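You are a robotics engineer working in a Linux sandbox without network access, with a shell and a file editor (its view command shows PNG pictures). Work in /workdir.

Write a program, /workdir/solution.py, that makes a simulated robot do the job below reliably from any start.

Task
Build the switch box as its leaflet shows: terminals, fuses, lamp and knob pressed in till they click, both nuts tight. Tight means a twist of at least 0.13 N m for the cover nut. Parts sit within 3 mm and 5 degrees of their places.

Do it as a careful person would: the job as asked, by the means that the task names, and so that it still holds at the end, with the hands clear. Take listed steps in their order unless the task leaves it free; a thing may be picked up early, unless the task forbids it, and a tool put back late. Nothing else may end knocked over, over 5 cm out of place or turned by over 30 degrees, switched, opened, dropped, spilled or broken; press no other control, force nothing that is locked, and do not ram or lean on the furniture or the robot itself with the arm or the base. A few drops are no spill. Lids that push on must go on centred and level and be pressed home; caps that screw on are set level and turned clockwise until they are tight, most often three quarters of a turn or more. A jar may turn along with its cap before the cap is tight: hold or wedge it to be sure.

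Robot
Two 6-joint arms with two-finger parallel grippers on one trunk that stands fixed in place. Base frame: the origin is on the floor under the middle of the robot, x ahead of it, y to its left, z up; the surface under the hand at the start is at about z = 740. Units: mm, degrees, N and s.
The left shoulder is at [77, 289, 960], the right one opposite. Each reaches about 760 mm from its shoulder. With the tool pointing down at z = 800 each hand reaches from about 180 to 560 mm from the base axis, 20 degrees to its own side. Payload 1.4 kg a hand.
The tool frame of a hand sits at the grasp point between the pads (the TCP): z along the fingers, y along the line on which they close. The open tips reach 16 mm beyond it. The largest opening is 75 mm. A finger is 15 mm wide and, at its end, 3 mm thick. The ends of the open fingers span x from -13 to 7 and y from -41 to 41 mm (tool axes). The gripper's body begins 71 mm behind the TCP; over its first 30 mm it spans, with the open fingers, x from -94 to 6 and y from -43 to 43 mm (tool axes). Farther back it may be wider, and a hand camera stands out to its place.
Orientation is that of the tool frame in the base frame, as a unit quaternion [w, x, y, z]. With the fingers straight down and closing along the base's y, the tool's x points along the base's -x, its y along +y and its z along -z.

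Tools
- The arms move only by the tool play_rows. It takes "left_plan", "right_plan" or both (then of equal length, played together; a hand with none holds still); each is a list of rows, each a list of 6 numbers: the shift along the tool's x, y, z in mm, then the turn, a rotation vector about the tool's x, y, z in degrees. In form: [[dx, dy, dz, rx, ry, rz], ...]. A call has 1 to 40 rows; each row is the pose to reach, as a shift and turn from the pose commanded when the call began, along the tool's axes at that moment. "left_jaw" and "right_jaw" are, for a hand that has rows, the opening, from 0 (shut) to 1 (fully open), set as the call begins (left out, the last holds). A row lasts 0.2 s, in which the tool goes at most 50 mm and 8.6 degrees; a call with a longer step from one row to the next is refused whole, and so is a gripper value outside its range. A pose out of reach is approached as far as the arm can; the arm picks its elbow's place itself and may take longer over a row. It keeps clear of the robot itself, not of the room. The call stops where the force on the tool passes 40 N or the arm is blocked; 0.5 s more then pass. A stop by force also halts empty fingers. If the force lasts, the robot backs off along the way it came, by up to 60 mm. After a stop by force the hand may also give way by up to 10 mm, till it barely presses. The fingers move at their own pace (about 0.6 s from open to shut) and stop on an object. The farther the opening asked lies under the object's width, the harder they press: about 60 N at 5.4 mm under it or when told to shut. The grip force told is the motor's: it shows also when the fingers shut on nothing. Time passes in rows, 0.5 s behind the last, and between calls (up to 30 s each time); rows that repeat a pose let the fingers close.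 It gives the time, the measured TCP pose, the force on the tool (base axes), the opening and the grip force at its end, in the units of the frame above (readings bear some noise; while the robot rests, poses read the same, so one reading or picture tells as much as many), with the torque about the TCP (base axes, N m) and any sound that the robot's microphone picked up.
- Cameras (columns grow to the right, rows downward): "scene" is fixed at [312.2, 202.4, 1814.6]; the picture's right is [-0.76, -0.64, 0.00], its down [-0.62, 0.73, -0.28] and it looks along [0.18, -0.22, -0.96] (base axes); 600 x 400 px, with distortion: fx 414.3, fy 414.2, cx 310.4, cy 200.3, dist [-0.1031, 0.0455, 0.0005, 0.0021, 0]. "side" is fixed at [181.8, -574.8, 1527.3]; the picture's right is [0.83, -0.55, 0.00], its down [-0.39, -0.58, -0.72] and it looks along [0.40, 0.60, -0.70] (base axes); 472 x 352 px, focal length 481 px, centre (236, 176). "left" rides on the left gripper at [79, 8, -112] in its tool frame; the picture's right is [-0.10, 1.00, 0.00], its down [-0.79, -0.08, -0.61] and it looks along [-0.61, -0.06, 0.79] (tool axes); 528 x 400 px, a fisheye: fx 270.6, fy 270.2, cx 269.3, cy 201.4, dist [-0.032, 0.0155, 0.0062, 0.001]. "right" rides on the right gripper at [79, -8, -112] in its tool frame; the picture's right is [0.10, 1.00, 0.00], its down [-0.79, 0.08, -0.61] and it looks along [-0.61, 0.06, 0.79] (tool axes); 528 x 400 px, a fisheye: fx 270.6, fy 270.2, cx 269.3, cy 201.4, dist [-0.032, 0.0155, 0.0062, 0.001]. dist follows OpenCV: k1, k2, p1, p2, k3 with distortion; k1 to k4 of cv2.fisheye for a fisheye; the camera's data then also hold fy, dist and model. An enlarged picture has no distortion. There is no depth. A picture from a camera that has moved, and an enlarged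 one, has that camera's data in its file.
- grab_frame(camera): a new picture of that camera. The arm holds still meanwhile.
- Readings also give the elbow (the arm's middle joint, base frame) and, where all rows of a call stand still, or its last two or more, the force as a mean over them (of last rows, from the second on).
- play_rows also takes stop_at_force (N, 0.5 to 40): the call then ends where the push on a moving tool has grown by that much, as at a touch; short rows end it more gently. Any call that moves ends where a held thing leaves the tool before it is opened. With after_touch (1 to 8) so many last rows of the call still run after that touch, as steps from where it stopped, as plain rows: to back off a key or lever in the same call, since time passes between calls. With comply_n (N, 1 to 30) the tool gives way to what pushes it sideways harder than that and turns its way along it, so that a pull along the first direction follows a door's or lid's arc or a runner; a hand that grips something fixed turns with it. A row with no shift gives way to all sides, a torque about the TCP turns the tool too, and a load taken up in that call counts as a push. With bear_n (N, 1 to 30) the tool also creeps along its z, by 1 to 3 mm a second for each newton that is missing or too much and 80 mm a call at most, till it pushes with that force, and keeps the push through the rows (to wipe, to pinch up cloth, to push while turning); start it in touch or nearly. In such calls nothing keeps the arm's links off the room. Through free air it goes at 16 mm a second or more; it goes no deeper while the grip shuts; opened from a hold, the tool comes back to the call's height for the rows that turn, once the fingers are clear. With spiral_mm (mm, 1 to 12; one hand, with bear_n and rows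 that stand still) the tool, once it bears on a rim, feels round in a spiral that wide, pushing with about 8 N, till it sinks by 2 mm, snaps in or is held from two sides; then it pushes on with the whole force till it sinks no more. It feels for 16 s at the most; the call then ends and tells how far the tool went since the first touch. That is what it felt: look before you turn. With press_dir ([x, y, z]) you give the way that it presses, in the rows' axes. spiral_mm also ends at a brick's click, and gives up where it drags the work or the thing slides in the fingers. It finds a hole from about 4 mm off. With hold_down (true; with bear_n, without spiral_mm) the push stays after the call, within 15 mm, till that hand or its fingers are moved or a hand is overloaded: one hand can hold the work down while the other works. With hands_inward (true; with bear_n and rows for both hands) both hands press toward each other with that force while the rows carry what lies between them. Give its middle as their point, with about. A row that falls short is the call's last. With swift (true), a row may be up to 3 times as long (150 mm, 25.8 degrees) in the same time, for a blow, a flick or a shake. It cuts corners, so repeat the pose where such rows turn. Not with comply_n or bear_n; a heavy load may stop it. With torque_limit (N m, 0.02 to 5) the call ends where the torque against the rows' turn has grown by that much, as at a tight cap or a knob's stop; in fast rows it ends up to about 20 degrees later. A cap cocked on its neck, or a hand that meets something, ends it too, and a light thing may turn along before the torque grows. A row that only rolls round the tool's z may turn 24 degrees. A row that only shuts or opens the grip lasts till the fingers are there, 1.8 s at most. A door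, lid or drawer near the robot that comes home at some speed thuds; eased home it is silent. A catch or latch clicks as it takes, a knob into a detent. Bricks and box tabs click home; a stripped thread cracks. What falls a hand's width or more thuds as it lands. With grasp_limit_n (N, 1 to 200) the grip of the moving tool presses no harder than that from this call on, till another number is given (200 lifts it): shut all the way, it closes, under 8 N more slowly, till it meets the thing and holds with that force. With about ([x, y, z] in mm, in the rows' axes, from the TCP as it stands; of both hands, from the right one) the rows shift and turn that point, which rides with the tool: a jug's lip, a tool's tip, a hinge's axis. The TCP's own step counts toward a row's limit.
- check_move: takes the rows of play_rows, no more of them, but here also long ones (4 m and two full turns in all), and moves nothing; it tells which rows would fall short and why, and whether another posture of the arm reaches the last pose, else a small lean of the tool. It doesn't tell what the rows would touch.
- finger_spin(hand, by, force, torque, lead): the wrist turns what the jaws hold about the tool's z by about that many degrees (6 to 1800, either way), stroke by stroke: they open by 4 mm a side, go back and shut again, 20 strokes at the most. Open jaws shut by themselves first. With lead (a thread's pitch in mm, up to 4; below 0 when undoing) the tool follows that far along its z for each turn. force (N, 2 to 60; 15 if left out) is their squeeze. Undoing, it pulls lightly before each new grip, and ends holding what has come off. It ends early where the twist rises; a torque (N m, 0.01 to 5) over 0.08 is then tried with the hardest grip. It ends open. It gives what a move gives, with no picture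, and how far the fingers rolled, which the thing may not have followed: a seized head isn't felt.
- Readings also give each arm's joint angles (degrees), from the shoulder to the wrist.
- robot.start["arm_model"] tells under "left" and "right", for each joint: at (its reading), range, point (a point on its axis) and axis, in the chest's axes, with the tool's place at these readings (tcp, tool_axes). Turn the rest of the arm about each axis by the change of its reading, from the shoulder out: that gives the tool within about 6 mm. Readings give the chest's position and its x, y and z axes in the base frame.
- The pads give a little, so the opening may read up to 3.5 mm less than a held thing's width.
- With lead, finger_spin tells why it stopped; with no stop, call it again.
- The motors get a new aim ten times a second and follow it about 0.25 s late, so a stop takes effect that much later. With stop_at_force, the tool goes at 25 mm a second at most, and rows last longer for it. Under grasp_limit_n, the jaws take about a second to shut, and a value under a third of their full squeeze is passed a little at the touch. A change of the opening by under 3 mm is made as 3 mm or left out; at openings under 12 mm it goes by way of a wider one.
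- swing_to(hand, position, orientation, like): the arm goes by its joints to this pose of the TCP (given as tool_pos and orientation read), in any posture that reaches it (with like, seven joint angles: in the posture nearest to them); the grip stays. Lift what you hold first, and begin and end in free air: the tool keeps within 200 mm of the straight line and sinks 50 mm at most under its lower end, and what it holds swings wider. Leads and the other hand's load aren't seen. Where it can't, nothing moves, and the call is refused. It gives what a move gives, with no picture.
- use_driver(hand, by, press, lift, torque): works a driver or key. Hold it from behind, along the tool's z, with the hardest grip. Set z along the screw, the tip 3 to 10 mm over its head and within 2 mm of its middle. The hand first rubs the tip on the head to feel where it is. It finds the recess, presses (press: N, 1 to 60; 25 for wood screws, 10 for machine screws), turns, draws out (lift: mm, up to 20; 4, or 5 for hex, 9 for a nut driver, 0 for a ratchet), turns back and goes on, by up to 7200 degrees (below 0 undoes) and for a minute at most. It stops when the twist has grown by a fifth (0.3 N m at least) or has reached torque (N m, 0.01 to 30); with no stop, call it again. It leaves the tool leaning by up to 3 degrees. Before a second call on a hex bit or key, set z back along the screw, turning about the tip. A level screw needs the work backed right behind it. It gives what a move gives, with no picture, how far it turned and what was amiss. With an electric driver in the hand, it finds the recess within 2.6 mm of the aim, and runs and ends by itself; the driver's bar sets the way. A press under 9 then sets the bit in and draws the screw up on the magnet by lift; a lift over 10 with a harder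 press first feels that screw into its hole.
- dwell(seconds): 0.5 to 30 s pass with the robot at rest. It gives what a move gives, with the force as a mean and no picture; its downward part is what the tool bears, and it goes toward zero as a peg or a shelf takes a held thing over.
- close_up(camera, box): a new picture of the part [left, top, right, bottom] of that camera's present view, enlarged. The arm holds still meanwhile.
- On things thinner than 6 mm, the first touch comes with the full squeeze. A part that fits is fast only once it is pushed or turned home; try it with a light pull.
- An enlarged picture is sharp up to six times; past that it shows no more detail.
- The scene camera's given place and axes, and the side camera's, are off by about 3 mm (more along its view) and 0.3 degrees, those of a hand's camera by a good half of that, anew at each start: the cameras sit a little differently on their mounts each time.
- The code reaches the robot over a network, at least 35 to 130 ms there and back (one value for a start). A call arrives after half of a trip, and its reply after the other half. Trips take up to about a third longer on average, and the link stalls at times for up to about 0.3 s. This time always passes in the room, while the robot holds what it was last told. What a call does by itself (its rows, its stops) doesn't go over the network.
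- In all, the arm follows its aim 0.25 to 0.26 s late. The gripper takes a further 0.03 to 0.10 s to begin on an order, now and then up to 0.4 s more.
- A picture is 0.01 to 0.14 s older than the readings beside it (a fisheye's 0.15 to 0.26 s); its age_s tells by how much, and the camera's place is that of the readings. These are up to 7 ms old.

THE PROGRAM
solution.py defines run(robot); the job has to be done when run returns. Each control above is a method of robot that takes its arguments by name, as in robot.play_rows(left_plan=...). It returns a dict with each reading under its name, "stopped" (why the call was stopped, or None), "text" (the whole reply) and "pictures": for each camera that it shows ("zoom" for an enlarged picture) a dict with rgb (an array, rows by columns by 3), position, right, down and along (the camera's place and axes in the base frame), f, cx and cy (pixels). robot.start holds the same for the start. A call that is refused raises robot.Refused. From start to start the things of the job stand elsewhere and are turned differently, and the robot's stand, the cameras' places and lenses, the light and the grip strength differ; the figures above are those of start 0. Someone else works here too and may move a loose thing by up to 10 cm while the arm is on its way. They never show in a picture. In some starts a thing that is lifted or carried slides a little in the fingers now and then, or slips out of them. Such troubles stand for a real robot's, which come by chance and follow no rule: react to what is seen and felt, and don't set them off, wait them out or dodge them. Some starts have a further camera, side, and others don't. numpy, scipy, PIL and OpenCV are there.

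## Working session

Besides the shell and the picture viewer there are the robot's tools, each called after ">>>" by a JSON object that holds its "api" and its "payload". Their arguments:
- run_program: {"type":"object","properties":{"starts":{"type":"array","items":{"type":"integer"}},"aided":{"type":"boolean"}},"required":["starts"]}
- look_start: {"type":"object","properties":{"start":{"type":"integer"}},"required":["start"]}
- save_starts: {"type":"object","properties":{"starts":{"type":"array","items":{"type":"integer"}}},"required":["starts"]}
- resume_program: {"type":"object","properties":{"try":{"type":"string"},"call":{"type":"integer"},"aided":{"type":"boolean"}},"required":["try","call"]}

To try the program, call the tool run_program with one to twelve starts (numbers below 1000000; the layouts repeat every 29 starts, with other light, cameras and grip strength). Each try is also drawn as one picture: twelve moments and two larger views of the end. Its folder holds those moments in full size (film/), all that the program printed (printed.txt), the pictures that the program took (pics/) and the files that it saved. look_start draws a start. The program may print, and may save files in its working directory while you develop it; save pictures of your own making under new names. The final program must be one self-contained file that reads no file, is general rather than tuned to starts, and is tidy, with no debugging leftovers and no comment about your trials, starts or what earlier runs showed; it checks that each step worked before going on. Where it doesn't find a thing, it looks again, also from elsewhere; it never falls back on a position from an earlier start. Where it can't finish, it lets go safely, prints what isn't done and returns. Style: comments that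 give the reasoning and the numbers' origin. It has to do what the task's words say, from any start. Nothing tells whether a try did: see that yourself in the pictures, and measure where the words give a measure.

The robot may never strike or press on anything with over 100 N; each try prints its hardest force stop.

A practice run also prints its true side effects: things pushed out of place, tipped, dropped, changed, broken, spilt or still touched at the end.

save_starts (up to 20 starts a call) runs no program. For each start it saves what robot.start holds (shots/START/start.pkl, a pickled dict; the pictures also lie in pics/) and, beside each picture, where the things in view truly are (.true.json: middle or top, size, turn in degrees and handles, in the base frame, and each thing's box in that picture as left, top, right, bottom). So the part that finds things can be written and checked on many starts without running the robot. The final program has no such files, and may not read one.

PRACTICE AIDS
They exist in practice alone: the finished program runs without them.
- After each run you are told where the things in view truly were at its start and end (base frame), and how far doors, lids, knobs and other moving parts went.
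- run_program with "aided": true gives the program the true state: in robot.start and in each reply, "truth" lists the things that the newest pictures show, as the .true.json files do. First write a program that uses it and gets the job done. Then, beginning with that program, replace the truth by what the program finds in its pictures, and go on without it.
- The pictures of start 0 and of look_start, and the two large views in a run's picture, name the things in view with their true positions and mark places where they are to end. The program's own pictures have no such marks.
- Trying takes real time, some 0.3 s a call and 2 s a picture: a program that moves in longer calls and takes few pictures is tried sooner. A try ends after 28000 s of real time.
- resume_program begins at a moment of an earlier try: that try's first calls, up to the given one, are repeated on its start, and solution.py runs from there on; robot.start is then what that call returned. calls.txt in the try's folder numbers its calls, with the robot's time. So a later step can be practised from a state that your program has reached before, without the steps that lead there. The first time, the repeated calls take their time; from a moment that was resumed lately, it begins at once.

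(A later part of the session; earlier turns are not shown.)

View /workdir/tmp/c.png

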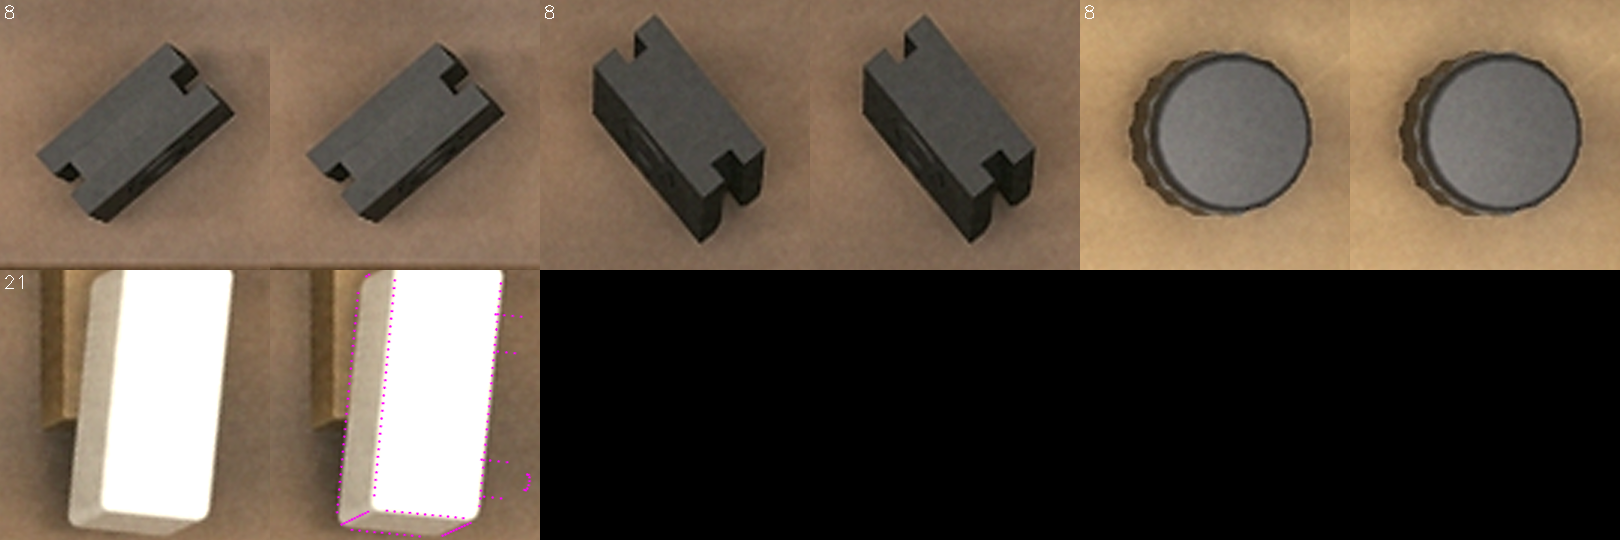

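```bash
cd /workdir; wc -l lib/*.py; ls exp tmp | head -100
```

```text
  251 lib/arm.py
   46 lib/devtools.py
  198 lib/finding.py
  165 lib/geometry.py
  249 lib/hands.py
  216 lib/models.py
  135 lib/shapes.py
  311 lib/things.py
   53 lib/tracing.py
  202 lib/vision.py
 1826 total
exp:
e1.py
e10.py
e11.py
e12.py
e13.py
e14.py
e15.py
e2.py
e3.py
e4.py
e5.py
e6.py
e7.py
e8.py
e9.py

tmp:
a1.py
a2.py
a3.py
a4.py
a5.py
a6.py
a7.py
b1.py
b2.py
b3.py
b4.py
boxpar.json
bundle.py
c.png
c1.py
crop.py
dbg.py
f2.py
f3.py
fb.py
fitbox.py
fitlib.py
fitparts.py
fk.py
g1.py
kin.pkl
lay.py
lead.py
m.png
m0.png
m1.png
mont.py
n1.py
p1.py
raw.py
trace.txt
```

```bash
cd /workdir; cat lib/geometry.py lib/shapes.py lib/models.py
```

```text
import functools
import heapq
import itertools

import cv2
import numpy as np
from scipy.spatial import ConvexHull, cKDTree
from scipy.spatial.transform import Rotation
from tracing import trace, checkpoint

# ----------------------------------------------------------------------------------------------------
# Geometry. Poses are 4 x 4 matrices, lengths are in mm and angles in degrees.
# ----------------------------------------------------------------------------------------------------

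X, Y, Z = np.eye(3)


def rot(vector):
    """The rotation matrix of a rotation vector."""
    return cv2.Rodrigues(np.radians(np.asarray(vector, float)))[0]


def rvec(R):
    return Rotation.from_matrix(R[:3, :3]).as_rotvec(degrees=True)


def frame(R=np.eye(3), p=(0, 0, 0)):
    T = np.eye(4)
    T[:3, :3], T[:3, 3] = R, p
    return T


def shift(p):
    return frame(p=p)


def turn(vector, about=(0, 0, 0)):
    R = rot(vector)
    return frame(R, about - R @ about)


def inv(T):
    return frame(T[:3, :3].T, -T[:3, :3].T @ T[:3, 3])


def apply(T, points):
    return np.asarray(points, float) @ T[:3, :3].T + T[:3, 3]


def twist(v):
    """A pose from a shift and a rotation vector."""
    return frame(rot(v[3:]), v[:3])


def untwist(T):
    return np.r_[T[:3, 3], rvec(T)]


def norm(v):
    return np.linalg.norm(v, axis=-1)


def unit(v):
    v = np.asarray(v, float)
    return v / np.maximum(norm(v), 1e-9)[..., None]


def angle(a, b):
    return np.degrees(np.arccos(np.clip(unit(a) @ unit(b), -1, 1)))


def between(A, B, share):
    return frame(A[:3, :3] @ rot(share * rvec(inv(A) @ B)), A[:3, 3] + share * (B - A)[:3, 3])


def rectangle(x0, x1, y0, y1, cut=0.0):
    """The outline of a rectangle, its corners cut off by `cut`."""
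    if not cut:
        return [(x0, y0), (x1, y0), (x1, y1), (x0, y1)]
    return [(x0 + cut, y0), (x1 - cut, y0), (x1, y0 + cut), (x1, y1 - cut),
            (x1 - cut, y1), (x0 + cut, y1), (x0, y1 - cut), (x0, y0 + cut)]


# ----------------------------------------------------------------------------------------------------
# Kinematics, with the link lengths of robot.start["arm_model"]. The joints are taken as azimuth,
# shoulder, elbow, wrist pitch, wrist yaw and roll, with the same signs for both arms.
# ----------------------------------------------------------------------------------------------------

SIDE = {'left': 1, 'right': -1}
BASE = {hand: np.array([60.0, 300.0 * side, 960.0]) for hand, side in SIDE.items()}
SHOULDER_OUT, UPPER_ARM, FOREARM, WRIST = 20.0, 264.0, np.array([245.0, 0.0, 60.0]), 74.0
TCP = np.array([44.0, 0.0, 166.3])             # from the wrist's middle, in the tool's axes
DOWN = np.diag([-1.0, 1.0, -1.0])              # the tool's axes with the fingers straight down
# The arm model's ranges, cut to the room ahead. The arm is straight at an elbow of 14 and stops following at 24.
JOINT_LOW = np.array([-100, -60, 24, -88, -88, -118.0])
JOINT_HIGH = np.array([100, 110, 165, 88, 88, 118.0])


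def chain(hand, q):
    """The tool's pose, and a point on each joint's axis with that axis."""
    R = rot(Z * q[0])
    points, axes = [BASE[hand]], [Z]
    for link, bend in ((X * SHOULDER_OUT, q[1]), (Z * UPPER_ARM, q[2] - 90), (FOREARM, q[3] - 90)):
        points.append(points[-1] + R @ link)
        axes.append(R[:, 1])
        R = R @ rot(Y * bend)
    points += [points[-1] - R[:, 2] * WRIST] * 2
    axes.append(R[:, 0])
    R = R @ rot(X * q[4])
    axes.append(R[:, 2])
    R = R @ rot(Z * q[5]) @ DOWN
    return frame(R, points[-1] + R @ TCP), np.array(points), np.array(axes)


def fk(hand, q):
    return chain(hand, q)[0]


def jacobian(hand, q, point=(0, 0, 0)):
    """Shift of a point of the tool and turn of the tool, in the base's axes, for a degree of each joint."""
    T, points, axes = chain(hand, q)
    return np.vstack([np.radians(np.cross(axes, apply(T, point) - points)).T, axes.T])


def ik(hand, T):
    """The joints for one tool pose or an array of them. Out of reach, the elbow comes out straight."""
    R = T[..., :3, :3]
    wrist = T[..., :3, 3] - R @ TCP - BASE[hand]
    azimuth = np.arctan2(wrist[..., 1], wrist[..., 0])
    c, s = np.cos(azimuth)[..., None], np.sin(azimuth)[..., None]
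    R = R @ DOWN
    out, across = c * R[..., 0, :] + s * R[..., 1, :], c * R[..., 1, :] - s * R[..., 0, :]
    pitch = np.arctan2(out[..., 2], R[..., 2, 2])
    x = norm(wrist[..., :2]) - SHOULDER_OUT + WRIST * np.sin(pitch)
    z = wrist[..., 2] + WRIST * np.cos(pitch)
    fore = norm(FOREARM)
    bend = np.arccos(np.clip((x * x + z * z - UPPER_ARM ** 2 - fore ** 2) / (2 * UPPER_ARM * fore), -1, 1))
    shoulder = np.arctan2(x, z) - np.arctan2(fore * np.sin(bend), UPPER_ARM + fore * np.cos(bend))
    elbow = bend + np.arctan2(FOREARM[2], FOREARM[0])
    yaw, roll = np.arcsin(np.clip(-across[..., 2], -1, 1)), np.arctan2(across[..., 0], across[..., 1])
    return np.degrees(np.stack([azimuth, shoulder, elbow, np.pi + pitch - shoulder - elbow, yaw, roll], axis=-1))


def joint_room(q):
    """How far the nearest joint is from its limit. Near straight, the elbow's degrees are worth less."""
    return np.minimum((q - JOINT_LOW) * [1, 1, 0.3, 1, 1, 1], JOINT_HIGH - q).min(axis=-1)


def weight_torques(hand, q):
    """Rough torques (N m) of the links' weights on the joints; only their pattern matters."""
    T, points, axes = chain(hand, q)
    masses = np.array([0, 1.2, 1.0, 0.45, 0.4, 0.7])
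    middles = np.vstack([(points[:5] + points[1:]) / 2, points[5] + T[:3, 2] * 75])
    return np.array([np.cross(masses[j:] @ (middles[j:] - points[j]), -Z * 9.81e-3) @ axes[j] for j in range(6)])


def adjoint(T):
    """Takes a twist in the frame T into the frame that T is given in."""
    R = T[:3, :3]
    return np.block([[R, np.radians(np.cross(T[:3, 3], R.T)).T], [np.zeros((3, 3)), R]])


def spread_in(T, deviations):
    """The covariance, in a part's frame, of a twist with these deviations in the frame T (given in the part's)."""
    return adjoint(T) @ np.diag(np.square(deviations)) @ adjoint(T).T
from geometry import *

# ----------------------------------------------------------------------------------------------------
# Shapes
# ----------------------------------------------------------------------------------------------------


class Shape:
    """A thing as convex solids (to hide and to collide) and as edges (to be found in pictures)."""

    def __init__(self, step):
        self.step = step
        self.hulls, self.rods, self.soft, self.rounding, self.tones = [], [], [], {}, {}
        self.points, self.tangents = np.zeros((0, 3)), np.zeros((0, 3))

    def paint(self, tone):
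        """Gives the solid that was added last a colour of its own."""
        self.tones[len(self.hulls) - 1] = tone

    def add_edge(self, points, tangents):
        self.points = np.vstack([self.points, points])
        self.tangents = np.vstack([self.tangents, tangents])

    def line(self, *corners):
        for a, b in zip(np.array(corners[:-1], float), np.array(corners[1:], float)):
            n = max(1, round(norm(b - a) / self.step - 0.13))
            self.add_edge(a + np.outer((np.arange(n) + 0.5) / n, b - a), np.tile(unit(b - a), (n, 1)))

    def circle(self, x, y, z, r):
        a = np.linspace(0, 2 * np.pi, max(12, int(2 * np.pi * r / self.step)), endpoint=False)
        self.add_edge(np.c_[x + r * np.cos(a), y + r * np.sin(a), z + 0 * a], np.c_[-np.sin(a), np.cos(a), 0 * a])

    def prism(self, outline, axis, low, high, edges='lhs'):
        """A convex outline drawn out along an axis, with edges at its (l)ow end, (h)igh end and (s)ides."""
        ends = [np.insert(np.array(outline, float), axis, v, axis=1) for v in (low, high)]
        self.hulls.append(np.vstack(ends))
        for key, ring in zip('lh', ends):
            if key in edges:
                self.line(*ring, ring[0])
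        if 's' in edges:
            for a, b in zip(*ends):
                self.line(a, b)

    def block(self, x0, x1, y0, y1, z0, z1, edges='lhs', cut=0.0):
        self.prism(rectangle(x0, x1, y0, y1, cut), 2, z0, z1, edges)

    def soft_block(self, low, high, r):
        """A block whose edges are rounded with radius r."""
        self.block(*np.c_[low, high].ravel(), '')
        self.rounding[len(self.hulls) - 1] = 0.35 * r
        middle, half, axes = np.add(low, high) / 2, np.subtract(high, low) / 2 - r, np.eye(3)
        for k, a, b in itertools.product(range(3), (-1, 1), (-1, 1)):
            a, b = a * axes[k - 1], b * axes[k - 2]
            for t in np.linspace(-half[k], half[k], round(2 * half[k] / self.step - 0.13) + 2)[1:-1]:
                self.soft.append([middle + (a + b) * half + t * axes[k], axes[k], a * r, b * r])

    def rod(self, x, y, r, z0, z1, edges='lhs'):
        a = np.arange(12) * np.pi / 6
        self.prism(np.c_[x + r * np.cos(a), y + r * np.sin(a)], 2, z0, z1, '')
        for key, z in zip('lh', (z0, z1)):
            if key in edges:
                self.circle(x, y, z, r)
        if 's' in edges:
            self.rods.append((x, y, r, z0, z1))

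    def dome(self, r, z0, z1, rounding):
        """A rod round the z axis whose upper edge is rounded."""
        self.rods.append((0, 0, r, z0, z1 - rounding))
        outs = np.array([rot(Z * a) @ X for a in np.arange(0, 360, 360 / int(2 * np.pi * r / self.step))])
        self.soft += [[out * (r - rounding) + Z * (z1 - rounding), np.cross(Z, out), out * rounding, Z * rounding]
                      for out in outs]
        rings = ((r, z0), (r, z1 - rounding), (r - 0.3 * rounding, z1 - 0.3 * rounding), (r - rounding, z1))
        self.hulls.append(np.array([rot(Z * a) @ (x, 0, z) for x, z in rings for a in range(0, 360, 30)]))

    def done(self):
        faces = [np.unique(ConvexHull(h).equations.round(5), axis=0) for h in self.hulls]
        most = max(len(f) for f in faces)
        self.planes = np.array([np.vstack([f] + [f[:1]] * (most - len(f))) for f in faces], np.float32)
        self.rounding = np.array([[self.rounding.get(i, 0)] for i in range(len(faces))], np.float32)
        self.corners = np.vstack(self.hulls)
        self.low, self.high = self.corners.min(axis=0), self.corners.max(axis=0)
        self.soft = np.reshape(self.soft, (-1, 4, 3))
        return self

    def edges(self, eye):
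        """Points and tangents of all edges, with the outlines of round parts as seen from `eye`."""
        points, tangents = [self.points], [self.tangents]
        if len(self.soft):
            # A rounded edge shows where the view grazes it; a tight one also between two faces that are seen.
            core, along, a, b = self.soft.transpose(1, 0, 2)
            facing = [((eye - core - n) * n).sum(axis=1) > 0 for n in (a, b)]
            graze = unit(np.cross(along, eye - core))
            graze *= np.sign((graze * (a + b)).sum(axis=1, keepdims=True))
            out = np.where((facing[0] != facing[1])[:, None], graze, unit(a + b) * (norm(a) < 2.6)[:, None])
            points.append(core + out * norm(a)[:, None])
            tangents.append(along)
        for x, y, r, z0, z1 in self.rods:
            n = max(2, round((z1 - z0) / self.step - 0.13))
            z = z0 + (np.arange(n) + 0.5) / n * (z1 - z0)
            toward = np.arctan2(eye[1] - y, eye[0] - x)
            aside = np.arccos(r / max(np.hypot(eye[0] - x, eye[1] - y), r))
            for a in (toward - aside, toward + aside):
                points.append(np.c_[x + r * np.cos(a) + 0 * z, y + r * np.sin(a) + 0 * z, z])
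                tangents.append(np.tile(Z, (n, 1)))
        return np.vstack(points), np.vstack(tangents)

    def hides(self, points, eye, grow=-0.12):
        """Which points the solids, grown by `grow`, hide from `eye`."""
        normal, offset = self.planes[..., :3], self.planes[..., 3] + self.rounding - np.float32(grow)
        start = (normal @ eye.astype(np.float32) + offset)[..., None]
        rate = normal @ (points - eye).astype(np.float32).T
        t = -start / np.where(np.abs(rate) < 1e-6, np.float32(1e-6), rate)
        enter = np.where(rate <= -1e-6, t, 0).max(axis=1)
        leave = np.where(rate > -1e-6, t, 1).min(axis=1)
        return (enter < np.minimum(leave, 1)).any(axis=0)

    def distance(self, points):
        """Each point's distance from the nearest solid (below 0 inside; too small off corners)."""
        heights = self.planes[..., :3] @ np.asarray(points, np.float32).T + self.planes[..., 3:]
        return heights.max(axis=1).min(axis=0)

    def top(self, points):
        """The height of the highest solid over or under each point (-inf beside them all)."""
        sides = self.planes[..., :2] @ np.asarray(points, np.float32)[:, :2].T + self.planes[..., 3:]
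        up = self.planes[..., 2:3]
        z = np.where(up > 0.01, -sides / np.maximum(up, 0.01), np.inf).min(axis=1)
        return np.where((sides + up * z[:, None]).max(axis=1) < 0.05, z, -np.inf).max(axis=0)

    def skin(self):
        """Points on the solids' edges, at most 4 mm apart."""
        pairs = [h[list(pair)] for h in self.hulls for face in ConvexHull(h).simplices
                 for pair in itertools.combinations(face, 2)]
        points = np.vstack([np.linspace(a, b, int(norm(b - a) / 4) + 2) for a, b in pairs])
        return points[np.unique((points / 2).round(), axis=0, return_index=True)[1]]
from shapes import *

# ----------------------------------------------------------------------------------------------------
# The things. All sizes were measured in enlarged pictures. The box's frame has its origin on the board
# under the box's middle; the switch is at its -x side and the rail at its +y end.
# ----------------------------------------------------------------------------------------------------

RIM, COVER_TOP, STUD_TOP, SHAFT_TOP = 42.0, 45.0, 58.0, 55.0
RAIL_X, RAIL_TOP, HOLDER_TOP = 15.95, 11.0, 18.0
SLOTS, HOLDERS, STUDS = (16.0, 33.0, 50.0), (-15.9, -45.9), (76.0, -76.0)     # their y
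NOTCH_X, NOTCH_Y, NOTCH_FLOOR = -30.0, 90.0, 20.0
SHAFT, LAMP_HOLE = (-36.0, 40.0), (-36.0, -40.0)
BOARD, BOARD_HALF = 12.0, np.array([160.0, 330.0])      # its thickness, and half its size round the box
NESTS, NEST_TOP = [(35.0, -175.0), (35.0, -235.0)], 12.0      # pairs of bars on which a fuse can stand
LAMP_RING, COVER_REST = (35.0, -295.0), (85.0, 225.0)


def box_shape():
    s = Shape(2.0)
    for m in (1, -1):
        s.block(m * 58.9, m * 56, -91.5, 91.5, 0, RIM, '')
        s.line((m * 58.9, -91.5, RIM), (m * 58.9, 91.5, RIM))
        for z in (4.3, RIM):
            s.line((m * 56, -88.5, z), (m * 56, 88.5, z))
        s.line((-56, m * 88.5, 4.3), (56, m * 88.5, 4.3))
        for z in (1.1, 3.6):        # the base plate
            s.line((-59, m * 91.6, z), (59, m * 91.6, z))
            s.line((m * 59, -91.6, z), (m * 59, 91.6, z))
        for corner, notch in ((-58.9, NOTCH_X - 11), (58.9, NOTCH_X + 11)):
            s.block(corner, notch, m * 91.5, m * 88.5, 0, RIM, '')
            for y, x in ((m * 91.5, corner), (m * 88.5, corner * 56 / 59)):
                s.line((x, y, RIM), (notch, y, RIM), (notch, y, NOTCH_FLOOR), (NOTCH_X, y, NOTCH_FLOOR))
            s.line((corner, m * 91.5, 4), (corner, m * 91.5, RIM))
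        s.block(NOTCH_X - 11, NOTCH_X + 11, m * 91.5, m * 88.5, 0, NOTCH_FLOOR, '')
    s.block(-58.9, 58.9, -91.5, 91.5, 0, 4.3, '')
    for y in STUDS:
        s.rod(0, y, 4.85, 4, RIM)
        s.paint('brass')
        s.rod(0, y, 2.85, RIM, STUD_TOP - 1, 's')
        s.circle(0, y, STUD_TOP, 1.9)
    s.rod(*SHAFT, 12.8, 4, 35.85)
    s.paint('dark')
    s.rod(*SHAFT, 3.0, 36, SHAFT_TOP - 1, 's')
    s.circle(*SHAFT, SHAFT_TOP + 0.2, 1.8)
    for y in HOLDERS:
        s.block(RAIL_X - 22.9, RAIL_X + 22.9, y - 10.85, y + 10.85, 4.6, HOLDER_TOP, 'lh', 2.0)
        for m in (1, -1):
            s.circle(RAIL_X + m * 12, y, HOLDER_TOP, 3.35)
    s.block(RAIL_X - 11, RAIL_X + 11, 4, 61.9, 4, RAIL_TOP, 'h')
    s.paint('brass')
    for y in 7.5 + 17 * np.arange(4):       # the dividers between the terminals' slots
        s.prism([(y - 0.65, RAIL_TOP), (y + 0.65, RAIL_TOP), (y + 0.65, 17), (y, 19.1), (y - 0.65, 17)],
                0, RAIL_X - 11, RAIL_X + 11, '')
        s.paint('dark')
        s.line((RAIL_X - 11, y, 19.1), (RAIL_X + 11, y, 19.1))
        for m in (1, -1):
            s.line(*[(RAIL_X + x, y + m * 0.65, z) for x, z in ((-11, 17), (-11, RAIL_TOP), (11, RAIL_TOP), (11, 17))])
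    return s.done()


def fixtures_shape():
    """What stands fixed on the board beside the box."""
    s = Shape(1.5)
    for (x, y), m in itertools.product(NESTS, (1, -1)):
        s.block(x - 21, x + 21, y + m * 4.5, y + m * 11.5, 0, NEST_TOP)
    for a in range(0, 360, 45):
        s.prism([np.add(LAMP_RING, rot(Z * b)[:2, 0] * r) for b, r in ((a, 9), (a, 12.5), (a + 45, 12.5), (a + 45, 9))],
                2, 0, 11.5, '')
    s.block(*np.add(np.repeat(COVER_REST, 2), (-58, 58, -70, 70)), 0, NEST_TOP, '')
    return s.done()


def ground_shape():
    """The board and the table under it."""
    s = Shape(8.0)
    s.block(*np.c_[-BOARD_HALF, BOARD_HALF].ravel(), -BOARD, 0, 'h')
    s.block(-600, 600, -900, 900, -BOARD - 50, -BOARD, '')
    return s.done()


def surroundings_shape():
    """Room that is left to other things: all behind the board, and a low layer off its ends."""
    s = Shape(8.0)
    x, y = BOARD_HALF
    s.block(x + 35, 600, -900, 900, -BOARD, 300, '')
    for m in (1, -1):
        s.block(-x - 40, 600, m * (y + 60), m * 900, -BOARD, 30, '')
    return s.done()


# A part's frame has its origin in the part's middle and stands as the part does in the finished box.
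def terminal_shape():
    s = Shape(1.3)
    s.soft_block((-20, -7, -8), (20, 7, 14), 0.8)
    for m in (1, -1):
        s.prism([(m * 20, -8), (m * 20, -14), (m * 13.4, -14), (m * 11.3, -10.9), (m * 11.3, -8)], 1, -7, 7)
        s.circle(m * 9, 0, 14.2, 3.5)
        s.line(*[(m * 20.1, y, z) for y, z in rectangle(-4, 4, -3, 5) + [(-4, -3)]])
    return s.done()


def fuse_shape():
    s = Shape(1.3)
    s.soft_block((-21, -9, -4), (21, 9, 14), 1.5)
    for m in (1, -1):
        s.rod(m * 12, 0, 2.95, -11, -4, 'hs')
        s.paint('brass')
        s.rod(m * 12, 0, 1.3, -14, -11, 'l')
    return s.done()


def grommet_shape():
    s = Shape(1.3)
    s.block(-10.6, 10.6, -2.02, 2.02, -8.7, 12.6, '')
    for m in (1, -1):
        flange = [(m * y, z) for y, z in ((6.55, 12.6), (6.55, -12.6), (3.53, -12.6), (2.02, -9.6), (2.02, 12.6))]
        s.prism(flange, 0, -14.05, 14.05, 'lh')
        for y, z in flange[:3]:
            s.line((-14.05, y, z), (14.05, y, z))
        s.line(*[(m * x, y, 12.6) for x, y in ((14.05, 2.02), (10.6, 2.02), (10.6, -2.02), (14.05, -2.02))])
        s.line((m * 10.6, 2.02, -8.7), (m * 10.6, -2.02, -8.7))
    return s.done()


def nut_shape():
    s = Shape(1.1)
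    s.rod(0, 0, 10.7, -2.35, 7.4)
    s.rod(0, 0, 7.2, -7.3, -2.35, 'ls')
    s.circle(0, 0, 7.4, 3.2)
    s.circle(0, 0, -7.3, 3.6)
    return s.done()


def knob_shape():
    s = Shape(1.3)
    s.rod(0, 0, 13.7, -8, 3, 'ls')
    s.dome(13.1, 3, 8, 1.8)
    return s.done()


def lamp_shape():
    s = Shape(1.0)
    s.dome(8.8, 3.8, 16, 4.1)
    s.circle(0, 0, 3.8, 8.8)
    s.rod(0, 0, 10.95, 0, 2.5, 'ls')
    s.paint('pale')
    s.circle(0, 0, 3.1, 10.45)
    s.rod(0, 0, 7.4, -16, 0, 'ls')
    return s.done()


def cover_shape():
    """The cover's origin is in the middle of its upper face."""
    s = Shape(2.0)
    s.block(-59.95, 59.95, -92.4, 92.4, -3, 0, 'h', 3.0)
    holes = [(0, y, 3.7) for y in STUDS] + [(45, y, 1.6) for y in (7.8, 18.8, 29.8)]
    for x, y, r in holes + [(*SHAFT, 4.1), (*LAMP_HOLE, 7.8)]:
        s.circle(x, y, 0, r)
    for x in (35.9, 41.4):          # a slot
        s.line((x, 62, 0), (x, 74, 0))
    s.block(4, 16, -30, 30, 11, 21.5, '')       # the handle
    s.paint('dark')
    for m in (1, -1):
        s.block(4.6, 15.4, m * 29.1, m * 19.2, 0, 11, 'l')
        s.paint('dark')
    return s.done()


BOX, FIXTURES, GROUND, SURROUNDINGS = box_shape(), fixtures_shape(), ground_shape(), surroundings_shape()

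# A finger is a wedge with a flat inner face. Rows: the tool's z, the x of its slanted back, its thickness.
TIP, FINGER_FRONT = 16.0, 6.5
FINGER = np.array([(TIP, -5.5, 2.6), (0, -19, 5.0), (-14, -28, 7.8), (-30, -49, 18), (-50, -94, 26), (-66, -94, 26)])
PAD = 0.4                                      # a finger's face lies this much outside the opening read


@functools.lru_cache(None)
def gripper_shape(opening):
    """The gripper as its camera sees it, with the fingers' outlines as edges."""
    s = Shape(1.0)
    for m in (1, -1):
        def out(thickness):
            return m * (opening / 2 + PAD + thickness)
        for rows in zip(FINGER[:-1], FINGER[1:]):
            s.hulls.append(np.array([(x, out(y), z) for z, back, thick in rows
                                     for x in (FINGER_FRONT, back) for y in (0, thick)]))
        s.line((-26.3, out(0), -12), (-17.5, out(0), 2), (-5.3, out(0), 15.5), (5.5, out(0), TIP))
        s.line(*[(FINGER_FRONT, out(y), z) for y, z in ((0.3, 15), (1.8, 15), (2.6, 14), (5, 0), (7.8, -14))])
    s.block(-94, FINGER_FRONT, -45, 45, -100, -60, '')
    return s.done()


def gripper_skin():
    """Points all over the shut gripper, and for each the way it goes as the fingers open."""
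    points, sides = [], []
    for z in np.r_[np.arange(TIP, -30, -3.0), np.arange(-32, -67, -6.0)]:
        back, thick = (np.interp(-z, -FINGER[:, 0], FINGER[:, k]) for k in (1, 2))
        gap = 3 if z > -30 else 8
        xs = np.linspace(back, FINGER_FRONT, int((FINGER_FRONT - back) / gap) + 2)
        ys = np.linspace(0, thick, int(thick / gap) + 2)
        for x, y, m in itertools.product(xs, ys, (1, -1)):
            if x in xs[[0, -1]] or y in ys[[0, -1]]:
                points.append((x, m * (y + PAD), z))
                sides.append(m)
    # The body, the motor and wrist behind it, the camera's rod, and the camera on either side of it.
    for box in ((-94, 6.5, -45, 45, -101, -66), (-80, -8, -36, 36, -200, -101),
                (0, 75, -14, 14, -127, -115), (74, 98, -20, 20, -133, -108)):
        grid = [np.linspace(a, b, int((b - a) / 12) + 2) for a, b in zip(box[::2], box[1::2])]
        shell = [p for p in itertools.product(*grid) if any(v in g[[0, -1]] for v, g in zip(p, grid))]
        points += shell
        sides += [0] * len(shell)
    return np.array(points), np.outer(sides, Y / 2)


SKIN, SKIN_OPENING = gripper_skin()
SKIN_HULL = SKIN[ConvexHull(SKIN).vertices]
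```

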